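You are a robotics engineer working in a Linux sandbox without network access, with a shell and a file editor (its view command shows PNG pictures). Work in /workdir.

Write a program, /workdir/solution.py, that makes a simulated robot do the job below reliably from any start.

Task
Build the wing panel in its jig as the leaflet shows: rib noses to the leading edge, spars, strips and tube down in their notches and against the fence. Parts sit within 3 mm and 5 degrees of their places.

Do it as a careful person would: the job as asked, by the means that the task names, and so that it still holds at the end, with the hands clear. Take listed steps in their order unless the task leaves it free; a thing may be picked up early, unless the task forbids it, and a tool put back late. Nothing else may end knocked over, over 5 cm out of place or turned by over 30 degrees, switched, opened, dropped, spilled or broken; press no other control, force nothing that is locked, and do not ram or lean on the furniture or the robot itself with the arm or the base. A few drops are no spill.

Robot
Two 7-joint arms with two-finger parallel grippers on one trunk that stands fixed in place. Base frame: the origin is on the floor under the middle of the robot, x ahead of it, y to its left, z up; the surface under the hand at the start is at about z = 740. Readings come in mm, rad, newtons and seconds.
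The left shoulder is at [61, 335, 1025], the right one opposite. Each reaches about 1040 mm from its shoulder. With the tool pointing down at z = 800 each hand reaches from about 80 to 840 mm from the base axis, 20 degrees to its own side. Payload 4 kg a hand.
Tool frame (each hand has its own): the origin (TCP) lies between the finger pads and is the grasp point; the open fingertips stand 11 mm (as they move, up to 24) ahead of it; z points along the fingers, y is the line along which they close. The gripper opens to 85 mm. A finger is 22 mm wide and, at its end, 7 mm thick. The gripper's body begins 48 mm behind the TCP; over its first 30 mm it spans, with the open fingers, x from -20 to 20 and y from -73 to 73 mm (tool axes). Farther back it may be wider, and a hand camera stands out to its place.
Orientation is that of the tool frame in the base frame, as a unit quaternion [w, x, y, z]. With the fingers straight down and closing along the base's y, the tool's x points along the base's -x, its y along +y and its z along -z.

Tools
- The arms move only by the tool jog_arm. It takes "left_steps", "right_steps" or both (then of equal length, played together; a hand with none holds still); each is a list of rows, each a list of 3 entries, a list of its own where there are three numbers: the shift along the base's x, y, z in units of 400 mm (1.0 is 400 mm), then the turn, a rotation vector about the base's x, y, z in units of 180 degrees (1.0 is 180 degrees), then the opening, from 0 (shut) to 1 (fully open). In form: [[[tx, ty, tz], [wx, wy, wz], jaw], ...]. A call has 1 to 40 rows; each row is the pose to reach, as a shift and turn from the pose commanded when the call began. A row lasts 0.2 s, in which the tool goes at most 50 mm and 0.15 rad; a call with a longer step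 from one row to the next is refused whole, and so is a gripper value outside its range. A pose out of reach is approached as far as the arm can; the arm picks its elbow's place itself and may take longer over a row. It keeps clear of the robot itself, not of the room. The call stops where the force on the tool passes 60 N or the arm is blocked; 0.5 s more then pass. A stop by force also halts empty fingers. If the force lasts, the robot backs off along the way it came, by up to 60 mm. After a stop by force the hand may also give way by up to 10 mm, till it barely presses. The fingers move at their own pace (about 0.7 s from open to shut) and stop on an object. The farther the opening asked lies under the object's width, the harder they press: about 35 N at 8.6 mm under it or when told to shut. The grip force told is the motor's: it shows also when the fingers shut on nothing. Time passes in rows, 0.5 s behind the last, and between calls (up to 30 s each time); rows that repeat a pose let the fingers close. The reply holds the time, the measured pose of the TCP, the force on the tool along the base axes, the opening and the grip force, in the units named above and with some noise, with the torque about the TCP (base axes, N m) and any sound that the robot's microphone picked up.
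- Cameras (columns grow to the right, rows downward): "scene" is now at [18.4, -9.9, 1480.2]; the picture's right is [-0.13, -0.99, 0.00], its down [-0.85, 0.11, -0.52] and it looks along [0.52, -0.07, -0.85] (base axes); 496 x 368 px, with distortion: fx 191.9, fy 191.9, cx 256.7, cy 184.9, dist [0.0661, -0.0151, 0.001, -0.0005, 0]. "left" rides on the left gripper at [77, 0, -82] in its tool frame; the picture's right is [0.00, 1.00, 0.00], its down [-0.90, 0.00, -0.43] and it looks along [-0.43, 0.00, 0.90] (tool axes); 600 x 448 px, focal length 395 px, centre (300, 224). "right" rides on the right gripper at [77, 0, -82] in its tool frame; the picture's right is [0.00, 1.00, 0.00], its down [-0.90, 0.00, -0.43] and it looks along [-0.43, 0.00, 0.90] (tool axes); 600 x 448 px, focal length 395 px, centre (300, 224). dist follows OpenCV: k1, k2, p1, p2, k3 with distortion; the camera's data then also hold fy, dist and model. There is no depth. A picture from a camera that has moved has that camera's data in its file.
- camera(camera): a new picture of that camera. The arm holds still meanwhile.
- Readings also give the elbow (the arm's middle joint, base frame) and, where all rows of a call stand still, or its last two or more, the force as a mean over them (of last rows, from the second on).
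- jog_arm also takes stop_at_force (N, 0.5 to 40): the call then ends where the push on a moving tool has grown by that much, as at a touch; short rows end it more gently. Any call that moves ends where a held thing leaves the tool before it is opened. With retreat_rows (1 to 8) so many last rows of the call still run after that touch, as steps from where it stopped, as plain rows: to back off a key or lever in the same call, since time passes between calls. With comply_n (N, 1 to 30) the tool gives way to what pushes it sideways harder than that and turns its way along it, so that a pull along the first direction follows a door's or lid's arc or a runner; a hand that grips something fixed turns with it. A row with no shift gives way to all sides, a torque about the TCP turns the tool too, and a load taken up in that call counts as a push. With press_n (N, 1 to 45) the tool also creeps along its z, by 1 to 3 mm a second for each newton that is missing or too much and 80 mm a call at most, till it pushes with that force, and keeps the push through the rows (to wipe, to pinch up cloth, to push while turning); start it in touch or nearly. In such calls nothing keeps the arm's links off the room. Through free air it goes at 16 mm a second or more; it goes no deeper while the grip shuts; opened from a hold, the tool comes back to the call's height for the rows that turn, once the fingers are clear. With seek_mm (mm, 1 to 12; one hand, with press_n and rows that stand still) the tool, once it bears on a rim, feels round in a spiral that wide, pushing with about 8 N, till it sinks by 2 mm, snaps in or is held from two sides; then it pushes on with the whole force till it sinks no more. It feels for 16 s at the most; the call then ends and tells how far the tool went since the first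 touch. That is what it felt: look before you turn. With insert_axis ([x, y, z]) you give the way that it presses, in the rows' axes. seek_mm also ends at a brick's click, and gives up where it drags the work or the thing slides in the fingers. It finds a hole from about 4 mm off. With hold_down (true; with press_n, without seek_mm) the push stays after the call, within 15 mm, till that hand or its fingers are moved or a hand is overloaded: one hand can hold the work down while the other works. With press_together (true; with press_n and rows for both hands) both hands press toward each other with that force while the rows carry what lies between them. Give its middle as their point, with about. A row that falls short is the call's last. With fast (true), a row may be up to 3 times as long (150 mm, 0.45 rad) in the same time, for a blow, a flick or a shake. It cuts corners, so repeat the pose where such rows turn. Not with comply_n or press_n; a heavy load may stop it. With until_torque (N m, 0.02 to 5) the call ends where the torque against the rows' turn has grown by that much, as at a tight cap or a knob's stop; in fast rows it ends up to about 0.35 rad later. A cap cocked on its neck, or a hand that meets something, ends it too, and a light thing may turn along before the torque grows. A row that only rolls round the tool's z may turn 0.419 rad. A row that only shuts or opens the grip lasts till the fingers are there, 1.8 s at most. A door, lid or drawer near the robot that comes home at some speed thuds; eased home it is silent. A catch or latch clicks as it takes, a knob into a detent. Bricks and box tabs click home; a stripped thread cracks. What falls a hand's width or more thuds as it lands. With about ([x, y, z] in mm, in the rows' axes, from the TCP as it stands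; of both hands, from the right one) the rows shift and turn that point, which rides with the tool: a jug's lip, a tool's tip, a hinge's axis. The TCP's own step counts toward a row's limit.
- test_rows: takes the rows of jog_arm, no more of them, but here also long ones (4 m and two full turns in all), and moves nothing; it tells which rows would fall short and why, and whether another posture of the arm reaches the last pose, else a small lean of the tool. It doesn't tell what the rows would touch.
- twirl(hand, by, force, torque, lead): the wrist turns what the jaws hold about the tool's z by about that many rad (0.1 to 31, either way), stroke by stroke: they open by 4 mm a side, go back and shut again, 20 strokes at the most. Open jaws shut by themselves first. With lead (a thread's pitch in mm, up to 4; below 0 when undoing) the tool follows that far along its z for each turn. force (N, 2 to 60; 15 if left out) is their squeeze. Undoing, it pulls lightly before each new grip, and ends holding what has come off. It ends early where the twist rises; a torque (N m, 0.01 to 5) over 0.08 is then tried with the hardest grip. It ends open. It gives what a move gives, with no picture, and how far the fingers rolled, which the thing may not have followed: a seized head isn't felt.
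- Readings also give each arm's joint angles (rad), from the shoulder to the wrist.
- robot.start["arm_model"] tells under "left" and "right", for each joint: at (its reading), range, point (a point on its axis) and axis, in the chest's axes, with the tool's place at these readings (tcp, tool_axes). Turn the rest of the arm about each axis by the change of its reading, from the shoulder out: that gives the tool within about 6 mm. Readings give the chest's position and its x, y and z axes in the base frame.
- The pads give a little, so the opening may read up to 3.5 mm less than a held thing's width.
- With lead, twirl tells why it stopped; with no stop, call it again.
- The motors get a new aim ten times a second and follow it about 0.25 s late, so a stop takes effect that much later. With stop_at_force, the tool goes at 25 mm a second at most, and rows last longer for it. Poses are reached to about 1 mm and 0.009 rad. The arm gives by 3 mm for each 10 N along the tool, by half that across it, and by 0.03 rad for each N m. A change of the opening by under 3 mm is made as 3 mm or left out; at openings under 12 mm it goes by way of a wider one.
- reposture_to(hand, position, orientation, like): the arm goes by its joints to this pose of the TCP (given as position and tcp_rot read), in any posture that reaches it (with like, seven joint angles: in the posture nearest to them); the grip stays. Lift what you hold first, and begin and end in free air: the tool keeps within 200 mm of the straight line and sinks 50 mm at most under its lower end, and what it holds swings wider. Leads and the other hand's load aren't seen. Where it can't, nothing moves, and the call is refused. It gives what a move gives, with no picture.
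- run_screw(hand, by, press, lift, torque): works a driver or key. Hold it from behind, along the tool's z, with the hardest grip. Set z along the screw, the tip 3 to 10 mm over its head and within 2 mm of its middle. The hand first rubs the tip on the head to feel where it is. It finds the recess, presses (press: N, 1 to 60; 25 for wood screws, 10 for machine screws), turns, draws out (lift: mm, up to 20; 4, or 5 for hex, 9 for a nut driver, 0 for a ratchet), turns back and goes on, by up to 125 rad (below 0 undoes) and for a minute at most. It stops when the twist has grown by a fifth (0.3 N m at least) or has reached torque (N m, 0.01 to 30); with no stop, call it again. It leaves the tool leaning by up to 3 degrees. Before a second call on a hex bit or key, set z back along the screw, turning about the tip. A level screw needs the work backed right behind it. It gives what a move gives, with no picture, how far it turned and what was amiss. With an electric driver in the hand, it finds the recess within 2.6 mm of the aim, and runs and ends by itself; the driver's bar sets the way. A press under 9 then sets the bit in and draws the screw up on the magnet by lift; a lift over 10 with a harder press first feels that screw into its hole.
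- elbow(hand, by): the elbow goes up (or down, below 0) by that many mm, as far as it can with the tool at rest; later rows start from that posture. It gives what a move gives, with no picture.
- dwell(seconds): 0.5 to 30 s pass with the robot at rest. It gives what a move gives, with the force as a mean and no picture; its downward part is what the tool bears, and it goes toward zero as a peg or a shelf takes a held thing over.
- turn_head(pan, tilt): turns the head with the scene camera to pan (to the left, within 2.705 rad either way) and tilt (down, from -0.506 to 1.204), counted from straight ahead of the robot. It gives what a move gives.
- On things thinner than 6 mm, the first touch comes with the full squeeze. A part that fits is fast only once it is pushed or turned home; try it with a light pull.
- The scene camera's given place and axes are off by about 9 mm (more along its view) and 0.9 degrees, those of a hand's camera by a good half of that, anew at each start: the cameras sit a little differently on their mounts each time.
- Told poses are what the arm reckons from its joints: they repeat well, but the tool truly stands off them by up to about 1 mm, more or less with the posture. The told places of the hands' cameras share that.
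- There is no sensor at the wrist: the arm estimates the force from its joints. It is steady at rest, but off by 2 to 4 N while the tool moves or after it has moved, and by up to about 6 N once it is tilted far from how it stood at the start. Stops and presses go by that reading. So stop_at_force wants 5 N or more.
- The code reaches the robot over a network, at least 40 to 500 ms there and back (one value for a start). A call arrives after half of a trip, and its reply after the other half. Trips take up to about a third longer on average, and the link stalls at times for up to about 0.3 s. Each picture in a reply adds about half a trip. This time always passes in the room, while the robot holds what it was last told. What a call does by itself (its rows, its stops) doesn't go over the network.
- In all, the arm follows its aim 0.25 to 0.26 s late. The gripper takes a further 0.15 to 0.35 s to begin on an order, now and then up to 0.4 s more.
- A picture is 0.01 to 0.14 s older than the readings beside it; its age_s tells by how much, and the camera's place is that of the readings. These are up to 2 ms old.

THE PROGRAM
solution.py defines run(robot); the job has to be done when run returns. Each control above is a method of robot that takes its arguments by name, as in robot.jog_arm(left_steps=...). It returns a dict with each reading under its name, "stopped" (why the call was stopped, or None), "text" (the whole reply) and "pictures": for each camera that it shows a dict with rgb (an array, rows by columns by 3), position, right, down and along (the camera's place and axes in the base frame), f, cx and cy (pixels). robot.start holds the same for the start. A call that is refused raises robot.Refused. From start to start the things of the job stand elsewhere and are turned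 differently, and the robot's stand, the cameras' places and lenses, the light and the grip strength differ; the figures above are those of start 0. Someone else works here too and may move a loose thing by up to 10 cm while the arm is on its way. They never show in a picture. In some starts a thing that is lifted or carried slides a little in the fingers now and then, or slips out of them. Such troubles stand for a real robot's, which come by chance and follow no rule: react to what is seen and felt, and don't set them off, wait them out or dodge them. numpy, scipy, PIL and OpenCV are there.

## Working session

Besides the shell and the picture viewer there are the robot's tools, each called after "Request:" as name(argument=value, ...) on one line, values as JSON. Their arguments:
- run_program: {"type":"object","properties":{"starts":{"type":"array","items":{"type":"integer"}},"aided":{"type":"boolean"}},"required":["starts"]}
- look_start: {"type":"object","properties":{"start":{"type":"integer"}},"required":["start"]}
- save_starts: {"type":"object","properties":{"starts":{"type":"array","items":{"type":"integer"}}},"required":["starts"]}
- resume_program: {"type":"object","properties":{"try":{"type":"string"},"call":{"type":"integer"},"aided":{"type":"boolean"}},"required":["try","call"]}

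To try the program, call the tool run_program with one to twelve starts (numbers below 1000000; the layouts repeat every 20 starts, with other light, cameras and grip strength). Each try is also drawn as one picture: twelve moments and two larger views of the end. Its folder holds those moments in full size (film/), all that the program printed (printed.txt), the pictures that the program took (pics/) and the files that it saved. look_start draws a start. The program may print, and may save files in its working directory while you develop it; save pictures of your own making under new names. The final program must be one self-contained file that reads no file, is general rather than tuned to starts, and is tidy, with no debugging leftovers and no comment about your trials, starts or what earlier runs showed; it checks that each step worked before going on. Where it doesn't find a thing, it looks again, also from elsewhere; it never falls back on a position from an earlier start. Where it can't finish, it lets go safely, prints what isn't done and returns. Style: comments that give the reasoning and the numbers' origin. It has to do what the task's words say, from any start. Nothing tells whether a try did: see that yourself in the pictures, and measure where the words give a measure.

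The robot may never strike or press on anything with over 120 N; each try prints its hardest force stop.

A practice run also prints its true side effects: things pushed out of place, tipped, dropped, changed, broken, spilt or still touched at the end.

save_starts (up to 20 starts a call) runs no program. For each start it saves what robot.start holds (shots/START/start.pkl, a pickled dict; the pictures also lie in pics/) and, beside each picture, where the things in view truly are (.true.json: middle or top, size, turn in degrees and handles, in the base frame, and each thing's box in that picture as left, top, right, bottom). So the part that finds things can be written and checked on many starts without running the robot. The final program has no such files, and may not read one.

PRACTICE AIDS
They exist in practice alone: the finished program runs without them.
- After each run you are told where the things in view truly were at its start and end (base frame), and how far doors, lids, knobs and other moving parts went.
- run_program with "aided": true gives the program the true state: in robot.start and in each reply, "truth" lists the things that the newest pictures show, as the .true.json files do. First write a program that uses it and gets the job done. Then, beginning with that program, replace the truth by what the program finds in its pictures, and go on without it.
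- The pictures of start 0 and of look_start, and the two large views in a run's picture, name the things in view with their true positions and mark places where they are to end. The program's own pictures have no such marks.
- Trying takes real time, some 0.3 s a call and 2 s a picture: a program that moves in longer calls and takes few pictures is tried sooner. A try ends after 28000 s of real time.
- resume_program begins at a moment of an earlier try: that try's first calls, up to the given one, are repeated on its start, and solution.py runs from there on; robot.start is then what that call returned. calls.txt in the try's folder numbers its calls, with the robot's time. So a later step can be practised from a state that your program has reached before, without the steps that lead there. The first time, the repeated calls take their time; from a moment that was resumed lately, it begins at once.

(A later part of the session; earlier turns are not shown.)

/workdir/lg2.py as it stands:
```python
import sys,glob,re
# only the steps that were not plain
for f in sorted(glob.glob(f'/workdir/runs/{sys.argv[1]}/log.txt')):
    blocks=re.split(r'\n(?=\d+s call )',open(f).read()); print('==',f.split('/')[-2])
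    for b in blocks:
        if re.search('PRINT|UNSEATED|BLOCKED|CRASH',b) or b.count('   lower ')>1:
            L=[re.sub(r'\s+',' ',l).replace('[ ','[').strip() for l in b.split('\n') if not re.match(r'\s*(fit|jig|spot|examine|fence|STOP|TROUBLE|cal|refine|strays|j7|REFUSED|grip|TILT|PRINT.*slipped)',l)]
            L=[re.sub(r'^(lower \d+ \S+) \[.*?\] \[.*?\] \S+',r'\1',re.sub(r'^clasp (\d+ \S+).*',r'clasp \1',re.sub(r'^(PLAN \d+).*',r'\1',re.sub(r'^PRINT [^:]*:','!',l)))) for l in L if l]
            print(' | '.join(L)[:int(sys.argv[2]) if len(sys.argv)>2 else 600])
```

Request:
run_program(starts=[61,62,63,64,65,67,68,69], aided=true)

```text
start 61: the program ran to its end; ended at 25 s after 9 calls; force stops 0; side effects: none; picture: runs/023_start61/film.png
truly, at the start (base frame, mm): plywood rib middle [381.0, -456.0, 769.0], turned -92.0 degrees; plywood rib middle [385.0, -318.0, 769.0], turned -92.0 degrees; plywood rib middle [383.0, -387.0, 769.0], turned -92.0 degrees; balsa rib middle [386.0, -295.0, 769.0], turned -92.0 degrees; balsa rib middle [384.0, -341.0, 769.0], turned -92.0 degrees; balsa rib middle [384.0, -364.0, 769.0], turned -92.0 degrees; balsa rib middle [382.0, -410.0, 769.0], turned -92.0 degrees; balsa rib middle [381.0, -433.0, 769.0], turned -92.0 degrees; balsa rib middle [380.0, -479.0, 769.0], turned -92.0 degrees; trailing edge middle [447.0, 368.0, 756.0], turned -5.0 degrees; leading edge middle [443.0, 326.0, 759.0], turned -5.0 degrees; carbon strip middle [441.0, 294.0, 755.0], turned -5.0 degrees; spruce spar middle [438.0, 266.0, 756.0], turned -5.0 degrees; carbon strip middle [436.0, 237.0, 755.0], turned -5.0 degrees; spruce spar middle [433.0, 208.0, 756.0], turned -5.0 degrees; brass joiner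 tube middle [318.0, 89.0, 744.0], turned 133.0 degrees
truly, at the end (base frame, mm): plywood rib middle [381.0, -456.0, 769.0], turned -92.0 degrees; plywood rib middle [385.0, -318.0, 769.0], turned -92.0 degrees; plywood rib middle [383.0, -387.0, 769.0], turned -92.0 degrees; balsa rib middle [386.0, -295.0, 769.0], turned -92.0 degrees; balsa rib middle [384.0, -341.0, 769.0], turned -92.0 degrees; balsa rib middle [384.0, -364.0, 769.0], turned -92.0 degrees; balsa rib middle [382.0, -410.0, 769.0], turned -92.0 degrees; balsa rib middle [381.0, -433.0, 769.0], turned -92.0 degrees; balsa rib middle [380.0, -479.0, 769.0], turned -92.0 degrees; trailing edge middle [447.0, 368.0, 756.0], turned -5.0 degrees; leading edge middle [443.0, 326.0, 759.0], turned -5.0 degrees; carbon strip middle [441.0, 294.0, 755.0], turned -5.0 degrees; spruce spar middle [438.0, 266.0, 756.0], turned -5.0 degrees; carbon strip middle [436.0, 237.0, 755.0], turned -5.0 degrees; spruce spar middle [433.0, 208.0, 756.0], turned -5.0 degrees; brass joiner tube middle [318.0, 89.0, 744.0], turned 133.0 degrees
Stopped: the jig is not to be seen. Not done: lower spar, rib 1, rib 2, rib 3, rib 4, rib 5, rib 6, rib 7, rib 8, rib 9, leading edge, trailing edge, joiner tube, wing tip, top spar, front strip, rear strip.

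start 62: the program ran to its end; ended at 1424 s after 765 calls; force stops 0; side effects: none; picture: runs/023_start62/film.png
truly, at the start (base frame, mm): plywood rib middle [543.0, -302.0, 769.0], turned -90.0 degrees; plywood rib middle [542.0, -164.0, 769.0], turned -90.0 degrees; plywood rib middle [542.0, -233.0, 769.0], turned -90.0 degrees; balsa rib middle [542.0, -141.0, 769.0], turned -90.0 degrees; balsa rib middle [542.0, -187.0, 769.0], turned -90.0 degrees; balsa rib middle [542.0, -210.0, 769.0], turned -90.0 degrees; balsa rib middle [542.0, -256.0, 769.0], turned -90.0 degrees; balsa rib middle [543.0, -279.0, 769.0], turned -90.0 degrees; balsa rib middle [543.0, -325.0, 769.0], turned -90.0 degrees; trailing edge middle [593.0, 482.0, 756.0], turned -2.0 degrees; leading edge middle [565.0, 432.0, 759.0], turned 178.0 degrees; carbon strip middle [590.0, 408.0, 755.0], turned -2.0 degrees; spruce spar middle [589.0, 379.0, 756.0], turned -2.0 degrees; carbon strip middle [587.0, 350.0, 755.0], turned -2.0 degrees; spruce spar middle [586.0, 321.0, 756.0], turned -2.0 degrees; brass joiner tube middle [408.0, 120.0, 744.0], turned -113.0 degrees
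truly, at the end (base frame, mm): plywood rib middle [607.0, 176.0, 775.0], turned -90.0 degrees; plywood rib middle [606.0, 255.0, 775.0], turned -90.0 degrees; plywood rib middle [607.0, 215.0, 775.0], turned -90.0 degrees; balsa rib middle [606.0, 135.0, 775.0], turned -90.0 degrees; balsa rib middle [606.0, 95.0, 775.0], turned -90.0 degrees; balsa rib middle [607.0, 56.0, 775.0], turned -90.0 degrees; balsa rib middle [607.0, -65.0, 775.0], turned -90.0 degrees; trailing edge middle [481.0, 68.0, 768.0], turned -50.0 degrees; leading edge middle [689.0, 96.0, 769.0], turned -90.0 degrees; carbon strip middle [590.0, 408.0, 755.0], turned -2.0 degrees; spruce spar middle [589.0, 379.0, 756.0], turned -2.0 degrees; carbon strip middle [587.0, 350.0, 755.0], turned -2.0 degrees; spruce spar middle [633.0, 96.0, 766.0], turned -90.0 degrees; brass joiner tube middle [408.0, 120.0, 744.0], turned -113.0 degrees; wing tip middle [374.0, -55.0, 746.0], turned 161.0 degrees; finned cylinder middle [445.0, -447.0, 755.0], turned 6.0 degrees
trailing edge: it slipped out of the fingers
trailing edge: it does not go into its place
trailing edge: it does not go into its place
trailing edge: it does not go into its place
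trailing edge: it does not go into its place
Stopped: the trailing edge could not be put in. Not done: trailing edge, joiner tube, wing tip, top spar, front strip, rear strip.

start 63: the program ran to its end; ended at 1309 s after 586 calls; force stops 0; side effects: none; picture: runs/023_start63/film.png
truly, at the start (base frame, mm): plywood rib middle [502.0, -543.0, 769.0], turned -106.0 degrees; plywood rib middle [540.0, -410.0, 769.0], turned -106.0 degrees; plywood rib middle [521.0, -477.0, 769.0], turned -106.0 degrees; balsa rib middle [546.0, -388.0, 769.0], turned -106.0 degrees; balsa rib middle [533.0, -432.0, 769.0], turned -106.0 degrees; balsa rib middle [527.0, -454.0, 769.0], turned -106.0 degrees; balsa rib middle [515.0, -499.0, 769.0], turned -106.0 degrees; balsa rib middle [508.0, -521.0, 769.0], turned -106.0 degrees; balsa rib middle [496.0, -565.0, 769.0], turned -106.0 degrees; trailing edge middle [501.0, 308.0, 756.0], turned 2.0 degrees; leading edge middle [503.0, 266.0, 759.0], turned 2.0 degrees; carbon strip middle [503.0, 234.0, 755.0], turned 2.0 degrees; spruce spar middle [504.0, 205.0, 756.0], turned 2.0 degrees; carbon strip middle [505.0, 176.0, 755.0], turned 2.0 degrees; spruce spar middle [506.0, 147.0, 756.0], turned 2.0 degrees; brass joiner tube middle [355.0, 67.0, 744.0], turned -66.0 degrees
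truly, at the end (base frame, mm): plywood rib middle [502.0, -535.0, 765.0], turned -83.0 degrees; plywood rib middle [556.0, 55.0, 775.0], turned -90.0 degrees; plywood rib middle [555.0, 15.0, 775.0], turned -90.0 degrees; balsa rib middle [546.0, -388.0, 769.0], turned -106.0 degrees; balsa rib middle [533.0, -432.0, 769.0], turned -106.0 degrees; balsa rib middle [527.0, -454.0, 769.0], turned -106.0 degrees; balsa rib middle [515.0, -499.0, 769.0], turned -106.0 degrees; balsa rib middle [509.0, -521.0, 769.0], turned -106.0 degrees; balsa rib middle [496.0, -565.0, 769.0], turned -106.0 degrees; trailing edge middle [501.0, 308.0, 756.0], turned 2.0 degrees; leading edge middle [503.0, 266.0, 759.0], turned 2.0 degrees; carbon strip middle [503.0, 234.0, 755.0], turned 2.0 degrees; spruce spar middle [504.0, 205.0, 756.0], turned 2.0 degrees; carbon strip middle [505.0, 176.0, 755.0], turned 2.0 degrees; spruce spar middle [583.0, -104.0, 766.0], turned -90.0 degrees; brass joiner tube middle [355.0, 67.0, 744.0], turned -66.0 degrees
rib 3: it slipped out of the fingers
rib 3: the fingers meet something on the way to it
rib 3: the fingers meet something on the way to it
rib 3: the fingers meet something on the way to it
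rib 3: the fingers shut to 28.0 mm, not 25.2
Stopped: the rib 3 could not be put in. Not done: rib 3, rib 4, rib 5, rib 6, rib 7, rib 8, rib 9, leading edge, trailing edge, joiner tube, wing tip, top spar, front strip, rear strip.

start 64: the program ran to its end; ended at 2619 s after 1101 calls; force stops 0; side effects: none; picture: runs/023_start64/film.png
truly, at the start (base frame, mm): plywood rib middle [444.0, -399.0, 769.0], turned -76.0 degrees; plywood rib middle [411.0, -265.0, 769.0], turned -76.0 degrees; plywood rib middle [428.0, -332.0, 769.0], turned -76.0 degrees; balsa rib middle [406.0, -243.0, 769.0], turned -76.0 degrees; balsa rib middle [417.0, -287.0, 769.0], turned -76.0 degrees; balsa rib middle [422.0, -310.0, 769.0], turned -76.0 degrees; balsa rib middle [433.0, -354.0, 769.0], turned -76.0 degrees; balsa rib middle [438.0, -377.0, 769.0], turned -76.0 degrees; balsa rib middle [449.0, -421.0, 769.0], turned -76.0 degrees; trailing edge middle [402.0, 418.0, 756.0], turned 1.0 degrees; leading edge middle [403.0, 376.0, 759.0], turned 1.0 degrees; carbon strip middle [404.0, 344.0, 755.0], turned 1.0 degrees; spruce spar middle [404.0, 315.0, 756.0], turned 1.0 degrees; carbon strip middle [405.0, 286.0, 755.0], turned 1.0 degrees; spruce spar middle [405.0, 257.0, 756.0], turned 1.0 degrees; brass joiner tube middle [288.0, 131.0, 744.0], turned 15.0 degrees
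truly, at the end (base frame, mm): plywood rib middle [456.0, 205.0, 775.0], turned -90.0 degrees; plywood rib middle [456.0, 125.0, 775.0], turned -90.0 degrees; plywood rib middle [456.0, 165.0, 775.0], turned -90.0 degrees; balsa rib middle [456.0, 85.0, 775.0], turned -90.0 degrees; balsa rib middle [456.0, 45.0, 775.0], turned -90.0 degrees; balsa rib middle [456.0, 5.0, 775.0], turned -90.0 degrees; balsa rib middle [456.0, -35.0, 775.0], turned -90.0 degrees; balsa rib middle [456.0, -75.0, 776.0], turned -90.0 degrees; balsa rib middle [456.0, -115.0, 776.0], turned -90.0 degrees; trailing edge middle [368.0, 46.0, 766.0], turned -90.0 degrees; leading edge middle [539.0, 46.0, 769.0], turned -90.0 degrees; carbon strip middle [418.0, 46.0, 778.0], turned -90.0 degrees; spruce spar middle [483.0, 46.0, 766.0], turned -90.0 degrees; carbon strip middle [512.0, 46.0, 782.0], turned -90.0 degrees; spruce spar middle [483.0, 46.0, 785.0], turned -90.0 degrees; brass joiner tube middle [456.0, 161.0, 779.0], turned -90.0 degrees
lower spar: it slipped out of the fingers
rib 1: it slipped out of the fingers
rib 1: the fingers shut to 12.4 mm, not 27.5
rib 3: the fingers shut to 5.2 mm, not 27.4
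rib 3: it slipped out of the fingers
rib 3: the fingers meet something on the way to it
wing tip: the fingers shut to 0.0 mm, not 27.4

start 65: the program ran to its end; ended at 2178 s after 962 calls; force stops 0; side effects: none; picture: runs/023_start65/film.png
truly, at the start (base frame, mm): plywood rib middle [405.0, -322.0, 769.0], turned -91.0 degrees; plywood rib middle [407.0, -184.0, 769.0], turned -91.0 degrees; plywood rib middle [406.0, -253.0, 769.0], turned -91.0 degrees; balsa rib middle [408.0, -161.0, 769.0], turned -91.0 degrees; balsa rib middle [407.0, -207.0, 769.0], turned -91.0 degrees; balsa rib middle [407.0, -230.0, 769.0], turned -91.0 degrees; balsa rib middle [406.0, -276.0, 769.0], turned -91.0 degrees; balsa rib middle [406.0, -299.0, 769.0], turned -91.0 degrees; balsa rib middle [405.0, -345.0, 769.0], turned -91.0 degrees; trailing edge middle [480.0, 492.0, 756.0], turned 14.0 degrees; leading edge middle [491.0, 451.0, 759.0], turned 14.0 degrees; carbon strip middle [499.0, 420.0, 755.0], turned 14.0 degrees; spruce spar middle [506.0, 392.0, 756.0], turned 14.0 degrees; carbon strip middle [513.0, 364.0, 755.0], turned 14.0 degrees; spruce spar middle [520.0, 336.0, 756.0], turned 14.0 degrees; brass joiner tube middle [319.0, 174.0, 744.0], turned -27.0 degrees
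truly, at the end (base frame, mm): plywood rib middle [507.0, 175.0, 775.0], turned -90.0 degrees; plywood rib middle [507.0, 255.0, 775.0], turned -90.0 degrees; plywood rib middle [507.0, 215.0, 775.0], turned -90.0 degrees; balsa rib middle [506.0, 95.0, 775.0], turned -90.0 degrees; balsa rib middle [506.0, 55.0, 775.0], turned -90.0 degrees; balsa rib middle [506.0, 15.0, 775.0], turned -90.0 degrees; balsa rib middle [507.0, 135.0, 775.0], turned -90.0 degrees; balsa rib middle [506.0, -65.0, 775.0], turned -90.0 degrees; balsa rib middle [506.0, -25.0, 775.0], turned -90.0 degrees; trailing edge middle [418.0, 95.0, 766.0], turned -90.0 degrees; leading edge middle [589.0, 96.0, 769.0], turned -90.0 degrees; carbon strip middle [468.0, 96.0, 778.0], turned -90.0 degrees; spruce spar middle [533.0, 96.0, 785.0], turned -90.0 degrees; carbon strip middle [561.0, 96.0, 782.0], turned -90.0 degrees; spruce spar middle [533.0, 96.0, 766.0], turned -90.0 degrees; brass joiner tube middle [506.0, 211.0, 779.0], turned -91.0 degrees
rib 4: it slipped out of the fingers
rib 8: it slipped out of the fingers
top spar: it slipped out of the fingers
top spar: the right arm did not get there: stopped in row 19 (right hand): the arm was blocked (hand on the other arm); the commanded pose is now the measured one

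start 67: the program ran to its end; ended at 2003 s after 915 calls; force stops 0; side effects: none; picture: runs/023_start67/film.png
truly, at the start (base frame, mm): plywood rib middle [596.0, -392.0, 769.0], turned -96.0 degrees; plywood rib middle [611.0, -255.0, 769.0], turned -96.0 degrees; plywood rib middle [604.0, -324.0, 769.0], turned -96.0 degrees; balsa rib middle [614.0, -232.0, 769.0], turned -96.0 degrees; balsa rib middle [609.0, -278.0, 769.0], turned -96.0 degrees; balsa rib middle [606.0, -301.0, 769.0], turned -96.0 degrees; balsa rib middle [601.0, -347.0, 769.0], turned -96.0 degrees; balsa rib middle [599.0, -369.0, 769.0], turned -96.0 degrees; balsa rib middle [593.0, -415.0, 769.0], turned -96.0 degrees; trailing edge middle [627.0, 438.0, 756.0], turned -2.0 degrees; leading edge middle [625.0, 396.0, 759.0], turned -2.0 degrees; carbon strip middle [624.0, 364.0, 755.0], turned -2.0 degrees; spruce spar middle [622.0, 335.0, 756.0], turned -2.0 degrees; carbon strip middle [621.0, 306.0, 755.0], turned -2.0 degrees; spruce spar middle [620.0, 277.0, 756.0], turned -2.0 degrees; brass joiner tube middle [459.0, 190.0, 744.0], turned -78.0 degrees
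truly, at the end (base frame, mm): plywood rib middle [656.0, 165.0, 775.0], turned -90.0 degrees; plywood rib middle [656.0, 205.0, 775.0], turned -90.0 degrees; plywood rib middle [656.0, 125.0, 775.0], turned -90.0 degrees; balsa rib middle [656.0, 85.0, 775.0], turned -90.0 degrees; balsa rib middle [656.0, 45.0, 775.0], turned -90.0 degrees; balsa rib middle [657.0, -75.0, 775.0], turned -90.0 degrees; balsa rib middle [656.0, -112.0, 781.0], turned -87.0 degrees; trailing edge middle [568.0, 46.0, 766.0], turned -90.0 degrees; leading edge middle [738.0, 46.0, 769.0], turned -90.0 degrees; carbon strip middle [624.0, 364.0, 755.0], turned -2.0 degrees; spruce spar middle [683.0, 45.0, 766.0], turned -90.0 degrees; carbon strip middle [621.0, 306.0, 755.0], turned -2.0 degrees; spruce spar middle [621.0, 289.0, 756.0], turned -2.0 degrees; brass joiner tube middle [460.0, 189.0, 744.0], turned -78.0 degrees; wing tip middle [445.0, 22.0, 746.0], turned -146.0 degrees; finned cylinder middle [495.0, -497.0, 755.0], turned 6.0 degrees
lower spar: it slipped out of the fingers
joiner tube: it slipped out of the fingers
joiner tube: the fingers cannot get at it
joiner tube: the fingers cannot get at it
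joiner tube: the fingers cannot get at it
joiner tube: the fingers cannot get at it
Stopped: the joiner tube could not be put in. Not done: joiner tube, wing tip, top spar, front strip, rear strip.

start 68: the program ran to its end; ended at 1628 s after 692 calls; force stops 0; side effects: none; picture: runs/023_start68/film.png
truly, at the start (base frame, mm): plywood rib middle [502.0, -459.0, 769.0], turned -79.0 degrees; plywood rib middle [476.0, -323.0, 769.0], turned -79.0 degrees; plywood rib middle [489.0, -391.0, 769.0], turned -79.0 degrees; balsa rib middle [472.0, -301.0, 769.0], turned -79.0 degrees; balsa rib middle [481.0, -346.0, 769.0], turned -79.0 degrees; balsa rib middle [485.0, -369.0, 769.0], turned -79.0 degrees; balsa rib middle [494.0, -414.0, 769.0], turned -79.0 degrees; balsa rib middle [498.0, -436.0, 769.0], turned -79.0 degrees; balsa rib middle [507.0, -482.0, 769.0], turned -79.0 degrees; trailing edge middle [460.0, 410.0, 756.0], turned -3.0 degrees; leading edge middle [458.0, 368.0, 759.0], turned -3.0 degrees; carbon strip middle [456.0, 336.0, 755.0], turned -3.0 degrees; spruce spar middle [454.0, 307.0, 756.0], turned -3.0 degrees; carbon strip middle [452.0, 278.0, 755.0], turned -3.0 degrees; spruce spar middle [451.0, 250.0, 756.0], turned -3.0 degrees; brass joiner tube middle [308.0, 148.0, 744.0], turned 22.0 degrees
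truly, at the end (base frame, mm): plywood rib middle [506.0, 116.0, 775.0], turned -90.0 degrees; plywood rib middle [506.0, 155.0, 775.0], turned -90.0 degrees; plywood rib middle [488.0, -381.0, 767.0], turned -79.0 degrees; balsa rib middle [472.0, -301.0, 769.0], turned -79.0 degrees; balsa rib middle [481.0, -346.0, 769.0], turned -79.0 degrees; balsa rib middle [485.0, -366.0, 770.0], turned -79.0 degrees; balsa rib middle [496.0, -413.0, 769.0], turned -79.0 degrees; balsa rib middle [498.0, -436.0, 769.0], turned -79.0 degrees; balsa rib middle [507.0, -482.0, 769.0], turned -79.0 degrees; trailing edge middle [460.0, 410.0, 756.0], turned -3.0 degrees; leading edge middle [458.0, 368.0, 759.0], turned -3.0 degrees; carbon strip middle [456.0, 336.0, 755.0], turned -3.0 degrees; spruce spar middle [454.0, 307.0, 756.0], turned -3.0 degrees; carbon strip middle [452.0, 278.0, 755.0], turned -3.0 degrees; spruce spar middle [533.0, -4.0, 766.0], turned -90.0 degrees; brass joiner tube middle [308.0, 148.0, 744.0], turned 22.0 degrees
rib 2: it slipped out of the fingers
rib 3: the fingers meet something on the way to it
rib 3: the fingers meet something on the way to it
rib 3: the fingers meet something on the way to it
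rib 3: the fingers meet something on the way to it
rib 3: the fingers meet something on the way to it
Stopped: the rib 3 could not be put in. Not done: rib 3, rib 4, rib 5, rib 6, rib 7, rib 8, rib 9, leading edge, trailing edge, joiner tube, wing tip, top spar, front strip, rear strip.

start 69: the program ran to its end; ended at 2034 s after 931 calls; force stops 0; side effects: none; picture: runs/023_start69/film.png
truly, at the start (base frame, mm): plywood rib middle [496.0, -539.0, 769.0], turned -103.0 degrees; plywood rib middle [526.0, -404.0, 769.0], turned -103.0 degrees; plywood rib middle [511.0, -471.0, 769.0], turned -103.0 degrees; balsa rib middle [532.0, -382.0, 769.0], turned -103.0 degrees; balsa rib middle [521.0, -427.0, 769.0], turned -103.0 degrees; balsa rib middle [516.0, -449.0, 769.0], turned -103.0 degrees; balsa rib middle [506.0, -494.0, 769.0], turned -103.0 degrees; balsa rib middle [501.0, -516.0, 769.0], turned -103.0 degrees; balsa rib middle [491.0, -561.0, 769.0], turned -103.0 degrees; trailing edge middle [601.0, 298.0, 756.0], turned -9.0 degrees; leading edge middle [594.0, 257.0, 759.0], turned -9.0 degrees; carbon strip middle [589.0, 225.0, 755.0], turned -9.0 degrees; spruce spar middle [584.0, 197.0, 756.0], turned -9.0 degrees; carbon strip middle [580.0, 168.0, 755.0], turned -9.0 degrees; spruce spar middle [575.0, 139.0, 756.0], turned -9.0 degrees; brass joiner tube middle [415.0, -22.0, 744.0], turned 146.0 degrees
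truly, at the end (base frame, mm): plywood rib middle [606.0, -25.0, 775.0], turned -90.0 degrees; plywood rib middle [606.0, 55.0, 775.0], turned -90.0 degrees; plywood rib middle [606.0, 15.0, 775.0], turned -90.0 degrees; balsa rib middle [606.0, -64.0, 775.0], turned -90.0 degrees; balsa rib middle [606.0, -105.0, 775.0], turned -90.0 degrees; balsa rib middle [606.0, -225.0, 775.0], turned -90.0 degrees; balsa rib middle [606.0, -145.0, 775.0], turned -90.0 degrees; balsa rib middle [606.0, -185.0, 775.0], turned -90.0 degrees; balsa rib middle [486.0, -582.0, 753.0], turned -103.0 degrees; trailing edge middle [601.0, 298.0, 756.0], turned -9.0 degrees; leading edge middle [594.0, 257.0, 759.0], turned -9.0 degrees; carbon strip middle [589.0, 225.0, 755.0], turned -9.0 degrees; spruce spar middle [584.0, 197.0, 756.0], turned -9.0 degrees; carbon strip middle [580.0, 168.0, 755.0], turned -9.0 degrees; spruce spar middle [633.0, -104.0, 766.0], turned -90.0 degrees; brass joiner tube middle [415.0, -22.0, 744.0], turned 146.0 degrees
rib 7: it slipped out of the fingers
rib 7: the left arm did not get there: it fell short
rib 7: it no longer lies where it was
rib 8: it slipped out of the fingers
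rib 8: it no longer lies where it was
rib 9: it no longer lies where it was
rib 9: it no longer lies where it was
rib 9: the fingers shut to 0.0 mm, not 3.0
rib 9: the fingers shut to 0.0 mm, not 3.0
rib 9: the left arm did not get there: stopped in row 20 (right hand): the arm was blocked (hand on the other arm); the commanded pose is now the measured one
Stopped: the rib 9 could not be put in. Not done: rib 9, leading edge, trailing edge, joiner tube, wing tip, top spar, front strip, rear strip.
```

```bash
cd /workdir && ls && wc -l src/*.py
```

```text
V.pkl
V2.pkl
ba0.py
d4.npy
d4b.npy
dev.py
devdrop.py
drop.py
drop2.py
dv.py
ed.py
ev.py
hl.py
hs
jigs.pkl
lg.sh
lg2.py
lib0.py
log.txt
m1.py
m2.py
m3.py
m4.py
m5.py
main_aid.py
main_collect.py
main_t.py
mk.sh
mkd.sh
mkd2.sh
o1.py
p.py
pics
runs
seated.pkl
shots
solution.py
src
src_old
src_v1
start0
t1.py
t10.py
t11.py
t12.py
t13.py
t14.py
t15.py
t16.py
t17.py
t18.py
t19.py
t2.py
t20.py
t21.py
t22.py
t23.py
t24.py
t25.py
t26.py
t27.py
t28.py
t29.py
t3.py
t30.py
t31.py
t32.py
t33.py
t34.py
t35.py
t36.py
t37.py
t38.py
t39.py
t4.py
t40.py
t41.py
t42.py
t43.py
t44.py
t45.py
t46.py
t5.py
t50.py
t51.py
t52.py
t53.py
t54.py
t55.py
t56.py
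t57.py
t58.py
t59.py
t6.py
t7.py
t8.py
t9.py
tl.py
v
  103 src/a_head.py
  285 src/b_view.py
  212 src/c_solid.py
   98 src/d_find.py
  188 src/d_stray.py
  253 src/e_arm.py
  121 src/f_parts.py
  548 src/g_build.py
 1808 total
```

```bash
cd /workdir && python lg2.py '023*' 600 2>&1 | head -250
```

```text
== 023_start61
! the jig is not to be seen. Not done: lower spar, rib 1, rib 2, rib 3, rib 4, rib 5, rib 6, rib 7, rib 8, rib 9, leading edge, trailing edge, joiner tube, wing tip, top spar, front strip, rear strip. | end 24.8
== 023_start62
749s call 397 trailing edge | clasp 410 24.8 | FIND 437 [-125, -2, 10, 17, -17, -6] T[-0.2 3.1 -4.5] y-2 t6 | clasp 443 26.4 | lower 463 8.03 T[0.4 1. -3.1] y-0 t21 | lower 483 9.58 T[0.2 0.5 -4.6] y0 t21 | lower 503 8.78 T[0.8 1. -4.4] y-0 t21 | ! it does not go into its place | FIND 533 [-123, -1, 7, -160, 34, 7] T[0.3 -0.8 -1.2] y175 t6 | clasp 539 26.4 | lower 555 5.24 T[3.1 0.6 0.8] y-180 t28 | lower 572 7.68 T[-0.2 0.4 -1.6] y180 t28 | lower 590 5.22 T[3.2 0.8 0.8] y180 t28 | ! it does not go into its place | FIND 618 [-131, 6, 15, 81, -20, -11] T[0.6 0.2 -3.2] y-4 t10 | clasp 624 26.4 |
== 023_start63
345s call 145 rib 3 | clasp 157 2.8 | DROP 2 1 1 | FIND 237 [-50, -418, 12, -16, 0, 87] T[1.5 0.1 -1.1] y40 t90 | BLOCKED clasp 244 36.4 [-0.1 -0.3 -31.4] [-0.9, -0.3, -2.3] | BLOCKED clasp 251 36.4 [0.1 0.5 -31.9] [-0.3, 1.8, -1.9] | BLOCKED clasp 258 33.6 [-0.2 0.3 -31.6] [-0.9, 1.7, -2.0] | BLOCKED clasp 265 36.4 [0.6 -0.3 -31.5] [-1.3, 0.9, -1.6] | ! the fingers meet something on the way to it | FIND 339 [-50, -418, 13, -16, 0, 88] T[1.5 -0.2 -1.1] y40 t90 | BLOCKED clasp 346 36.4 [-0.5 0.5 -31.6] [-0.3, 0.9, -1.2] | BLOCKED clasp 353 30.4 [-0.6 0. -30.9] [1.3, 0.5, -1.5] | BLOCKED clasp 3
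== 023_start64
143s call 49 lower spar | clasp 62 8.0 | DROP 2 2 2 | FIND 85 [-51, 270, 0, 91, 0, 0] T[1.3 0.9 -0.2] y-0 t0 | clasp 91 8.0 | lower 107 0.25 T[0.1 1.1 -0.3] y-0 t0
282s call 114 rib 1 | clasp 126 2.7 | DROP 3 4 16 | FIND 154 [-22, -212, 0, 43, -8, 82] T[-0.2 -0.6 -0.7] y47 t82 | BLOCKED clasp 162 35.9 [-0.6 0.2 -31.3] [-1.2, 0.2, 0.6] | ! the fingers shut to 12.4 mm, not 27.5 | FIND 202 [-11, -444, 3, 14, 0, 0] T[0.1 0.5 -0.8] y0 t0 | clasp 208 2.7 | lower 219 0.16 T[0. 0.4 -1.9] y0 t1
634s call 255 rib 3 | FIND 292 [-22, -213, 0, 44, -8, 81] T[-0.3 -0.5 -0.6] y47 t82 | ! the fingers shut to 5.2 mm, not 27.4 | FIND 392 [-14, -221, -4, 49, -7, 7] T[0.2 2.4 0.8] y0 t10 | clasp 399 3.1 | DROP 2 1 2 | FIND 427 [7, -225, -11, 16, 0, 90] T[-0.2 -0.7 -0.8] y-171 t90 | BLOCKED clasp 435 36.3 [-0. -0.1 -31.8] [0.3, -0.2, 1.2] | BLOCKED clasp 443 36.3 [-0.2 0.1 -32. ] [0.5, -0.9, -0.8] | BLOCKED clasp 451 33.2 [0.6 0.2 -30.8] [0.3, -0.1, -0.4] | BLOCKED clasp 460 36.3 [-0.3 0.1 -31.9] [0.1, -0.2, -1.0] | ! the fingers meet something on the way to it | FIND 568 [7, -225, -11, 16, 0, 90
2275s call 943 wing tip | ! the fingers shut to 0.0 mm, not 27.4 | FIND 964 [-155, -160, -12, -88, 0, 0] | clasp 970 27.3 | lower 982 0.05
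== 023_start65
410s call 183 rib 4 | clasp 195 2.7 | DROP 2 1 1 | FIND 236 [-98, -371, 2, -1, 0, 0] T[-1.4 0.1 -0.3] y-0 t0 | clasp 242 3.2 | lower 256 0.32 T[-0.6 -0.3 -2.3] y0 t0
766s call 355 rib 8 | clasp 367 3.2 | DROP 2 1 1 | FIND 395 [-98, -475, -12, 0, 0, 89] T[-1.6 -0.6 -0.6] y174 t90 | clasp 401 26.4 | PLAN 403 | clasp 416 3.2 | PLAN 420 | clasp 433 2.7 | lower 450 -0.68 T[-0.7 -0.5 -1.2] y-0 t0
1391s call 626 top spar | clasp 639 8.0 | DROP 2 1 2 | ! the right arm did not get there: stopped in row 19 (right hand): the arm was blocked (hand on the other arm); the commanded pose is now the measured one | FIND 789 [-83, 264, 8, -33, -86, -42] T[-0.9 90.3 -0.7] y137 t0 | clasp 795 8.0 | lower 811 1.05 T[0.6 -1.3 -21.3] y-0 t0 | UNSEATED | FIND 840 [27, 96, 36, 180, -1, -3] T[-0.9 0.2 -0.6] y-0 t3 | clasp 846 8.0 | lower 866 -1.19 T[0.8 0.5 0.2] y-0 t0
== 023_start67
129s call 49 lower spar | clasp 61 8.0 | DROP 2 2 2 | FIND 108 [-34, 290, 0, 88, 0, 0] T[0.9 1.9 -0.2] y0 t0 | clasp 115 8.0 | lower 135 -0.82 T[-1.4 0.4 -1.3] y0 t0
423s call 200 rib 3 | FIND 209 [-53, -369, 3, -6, 0, 0] T[0.9 0.5 -0.8] y0 t0 | clasp 215 2.9 | lower 233 4.4 T[0. -0.9 -0.9] y2 t5 | lower 248 1.74 T[-0.1 0.3 -3.1] y0 t1
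974s call 513 joiner tube | clasp 528 8.0 | DROP 2 2 2 | FIND 554 [-108, 20, -7, 0, -18, 0] T[-85.7 124.9 23.1] y12 t0 | ! the fingers cannot get at it | FIND 672 [-107, -7, -7, 0, -19, 0] T[-84.4 151.5 22.1] y12 t0 | ! the fingers cannot get at it | FIND 791 [-107, 32, -7, 0, -18, 0] T[-84.6 112.9 21.5] y12 t0 | ! the fingers cannot get at it | FIND 910 [-108, 15, -7, 0, -18, 0] T[-83.9 129.6 22.5] y12 t0 | ! the fingers cannot get at it | ! the joiner tube could not be put in. Not done: joiner tube, wing tip, top spar, front strip, rear strip. | end 2003.0
== 023_start68
297s call 119 rib 2 | clasp 131 2.7 | FIND 188 [-3, -455, 3, 11, 0, 0] T[-0.9 0.6 -0.7] y0 t0 | clasp 194 3.0 | lower 208 -0.91 T[-1.3 0.9 -0.8] y0 t0
525s call 215 rib 3 | FIND 254 [-16, -390, 12, 11, 0, -78] T[-0.6 0.8 0.6] y-1 t79 | BLOCKED clasp 260 36.5 [-0.1 0.3 -32.1] [1.5, 0.6, -0.8] | BLOCKED clasp 267 36.5 [-0.3 0.2 -31.7] [0.3, 0.8, -1.0] | BLOCKED clasp 274 33.4 [0.3 0.6 -31.7] [-0.4, 0.1, -1.0] | BLOCKED clasp 281 36.5 [-0.1 0.6 -31.5] [0.9, -0.7, -0.9] | ! the fingers meet something on the way to it | FIND 354 [-16, -390, 12, 11, 0, -78] T[-0. -0.1 -0.2] y-1 t79 | BLOCKED clasp 361 36.1 [-0.2 -0.1 -32.7] [0.3, 0.5, -0.9] | BLOCKED clasp 368 30.4 [-0. -0. -31.8] [0.5, 0.9, -0.5] | BLOCKED clasp 375 36.1 [-0.2 0.1 -32.1] [0.9, 0.
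== 023_start69
551s call 262 rib 7 | clasp 274 2.9 | DROP 2 1 1 | FIND 300 [-164, -317, -3, 77, 0, 91] T[-9.8 20.3 64.4] y-89 t0 | BLOCKED clasp 306 36.5 [-0.4 0.2 -31.2] [0.9, 0.4, -0.1] | ! the left arm did not get there: it fell short | FIND 347 [-172, -359, -3, 77, 0, 30] T[33.1 -57.4 40.8] y-89 t0 | ! it no longer lies where it was | FIND 407 [-104, -411, 3, -13, 0, 0] T[-0.3 0.1 -0.9] y-0 t0 | clasp 413 3.2 | lower 423 -0.34 T[-0.4 0.3 -1. ] y0 t0
924s call 430 rib 8 | FIND 439 [-115, -456, 3, -13, 0, 0] T[0.4 -0.2 -0.9] y-0 t0 | clasp 446 2.9 | DROP 2 1 1 | FIND 472 [-170, -351, -2, 77, 0, 30] T[24.7 -57.3 40.8] y-89 t0 | BLOCKED clasp 478 13.9 [-0.1 -0.1 -31.7] [0.5, -0.5, 0.5] | BLOCKED clasp 485 13.9 [-0.1 -0. -31.4] [-0.2, -0.9, -0.1] | ! it no longer lies where it was | FIND 542 [-88, -344, 3, -12, 0, 0] T[-0.2 -0.1 -0.9] y0 t0 | clasp 551 2.9 | lower 563 -0.3 T[0.7 -0.5 -1.2] y0 t0
1214s call 570 rib 9 | FIND 646 [-19, -349, -3, -103, 0, 43] T[146.7 -49.8 35.8] y90 t0 | BLOCKED clasp 652 20.3 [-0.1 -0.3 -32.5] [0.8, 0.2, -0.5] | BLOCKED clasp 659 20.3 [0.3 -0.6 -31.9] [0.6, 0.3, -1.5] | ! it no longer lies where it was | FIND 712 [-166, -335, -3, -103, 0, -38] T[127.8 58.9 36.2] y90 t0 | BLOCKED clasp 718 18.0 [-0.4 -0.2 -32.6] [0.2, 0.3, -0.9] | ! it no longer lies where it was | FIND 745 [-162, -317, -2, 77, 0, 30] T[-146.6 -65.5 27. ] y-90 t0 | ! the fingers shut to 0.0 mm, not 3.0 | FIND 789 [-24, -373, -2, 77, 0, -21] T[-122.4 65.2 12.6] y-90 t0 | ! the fingers shut
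```

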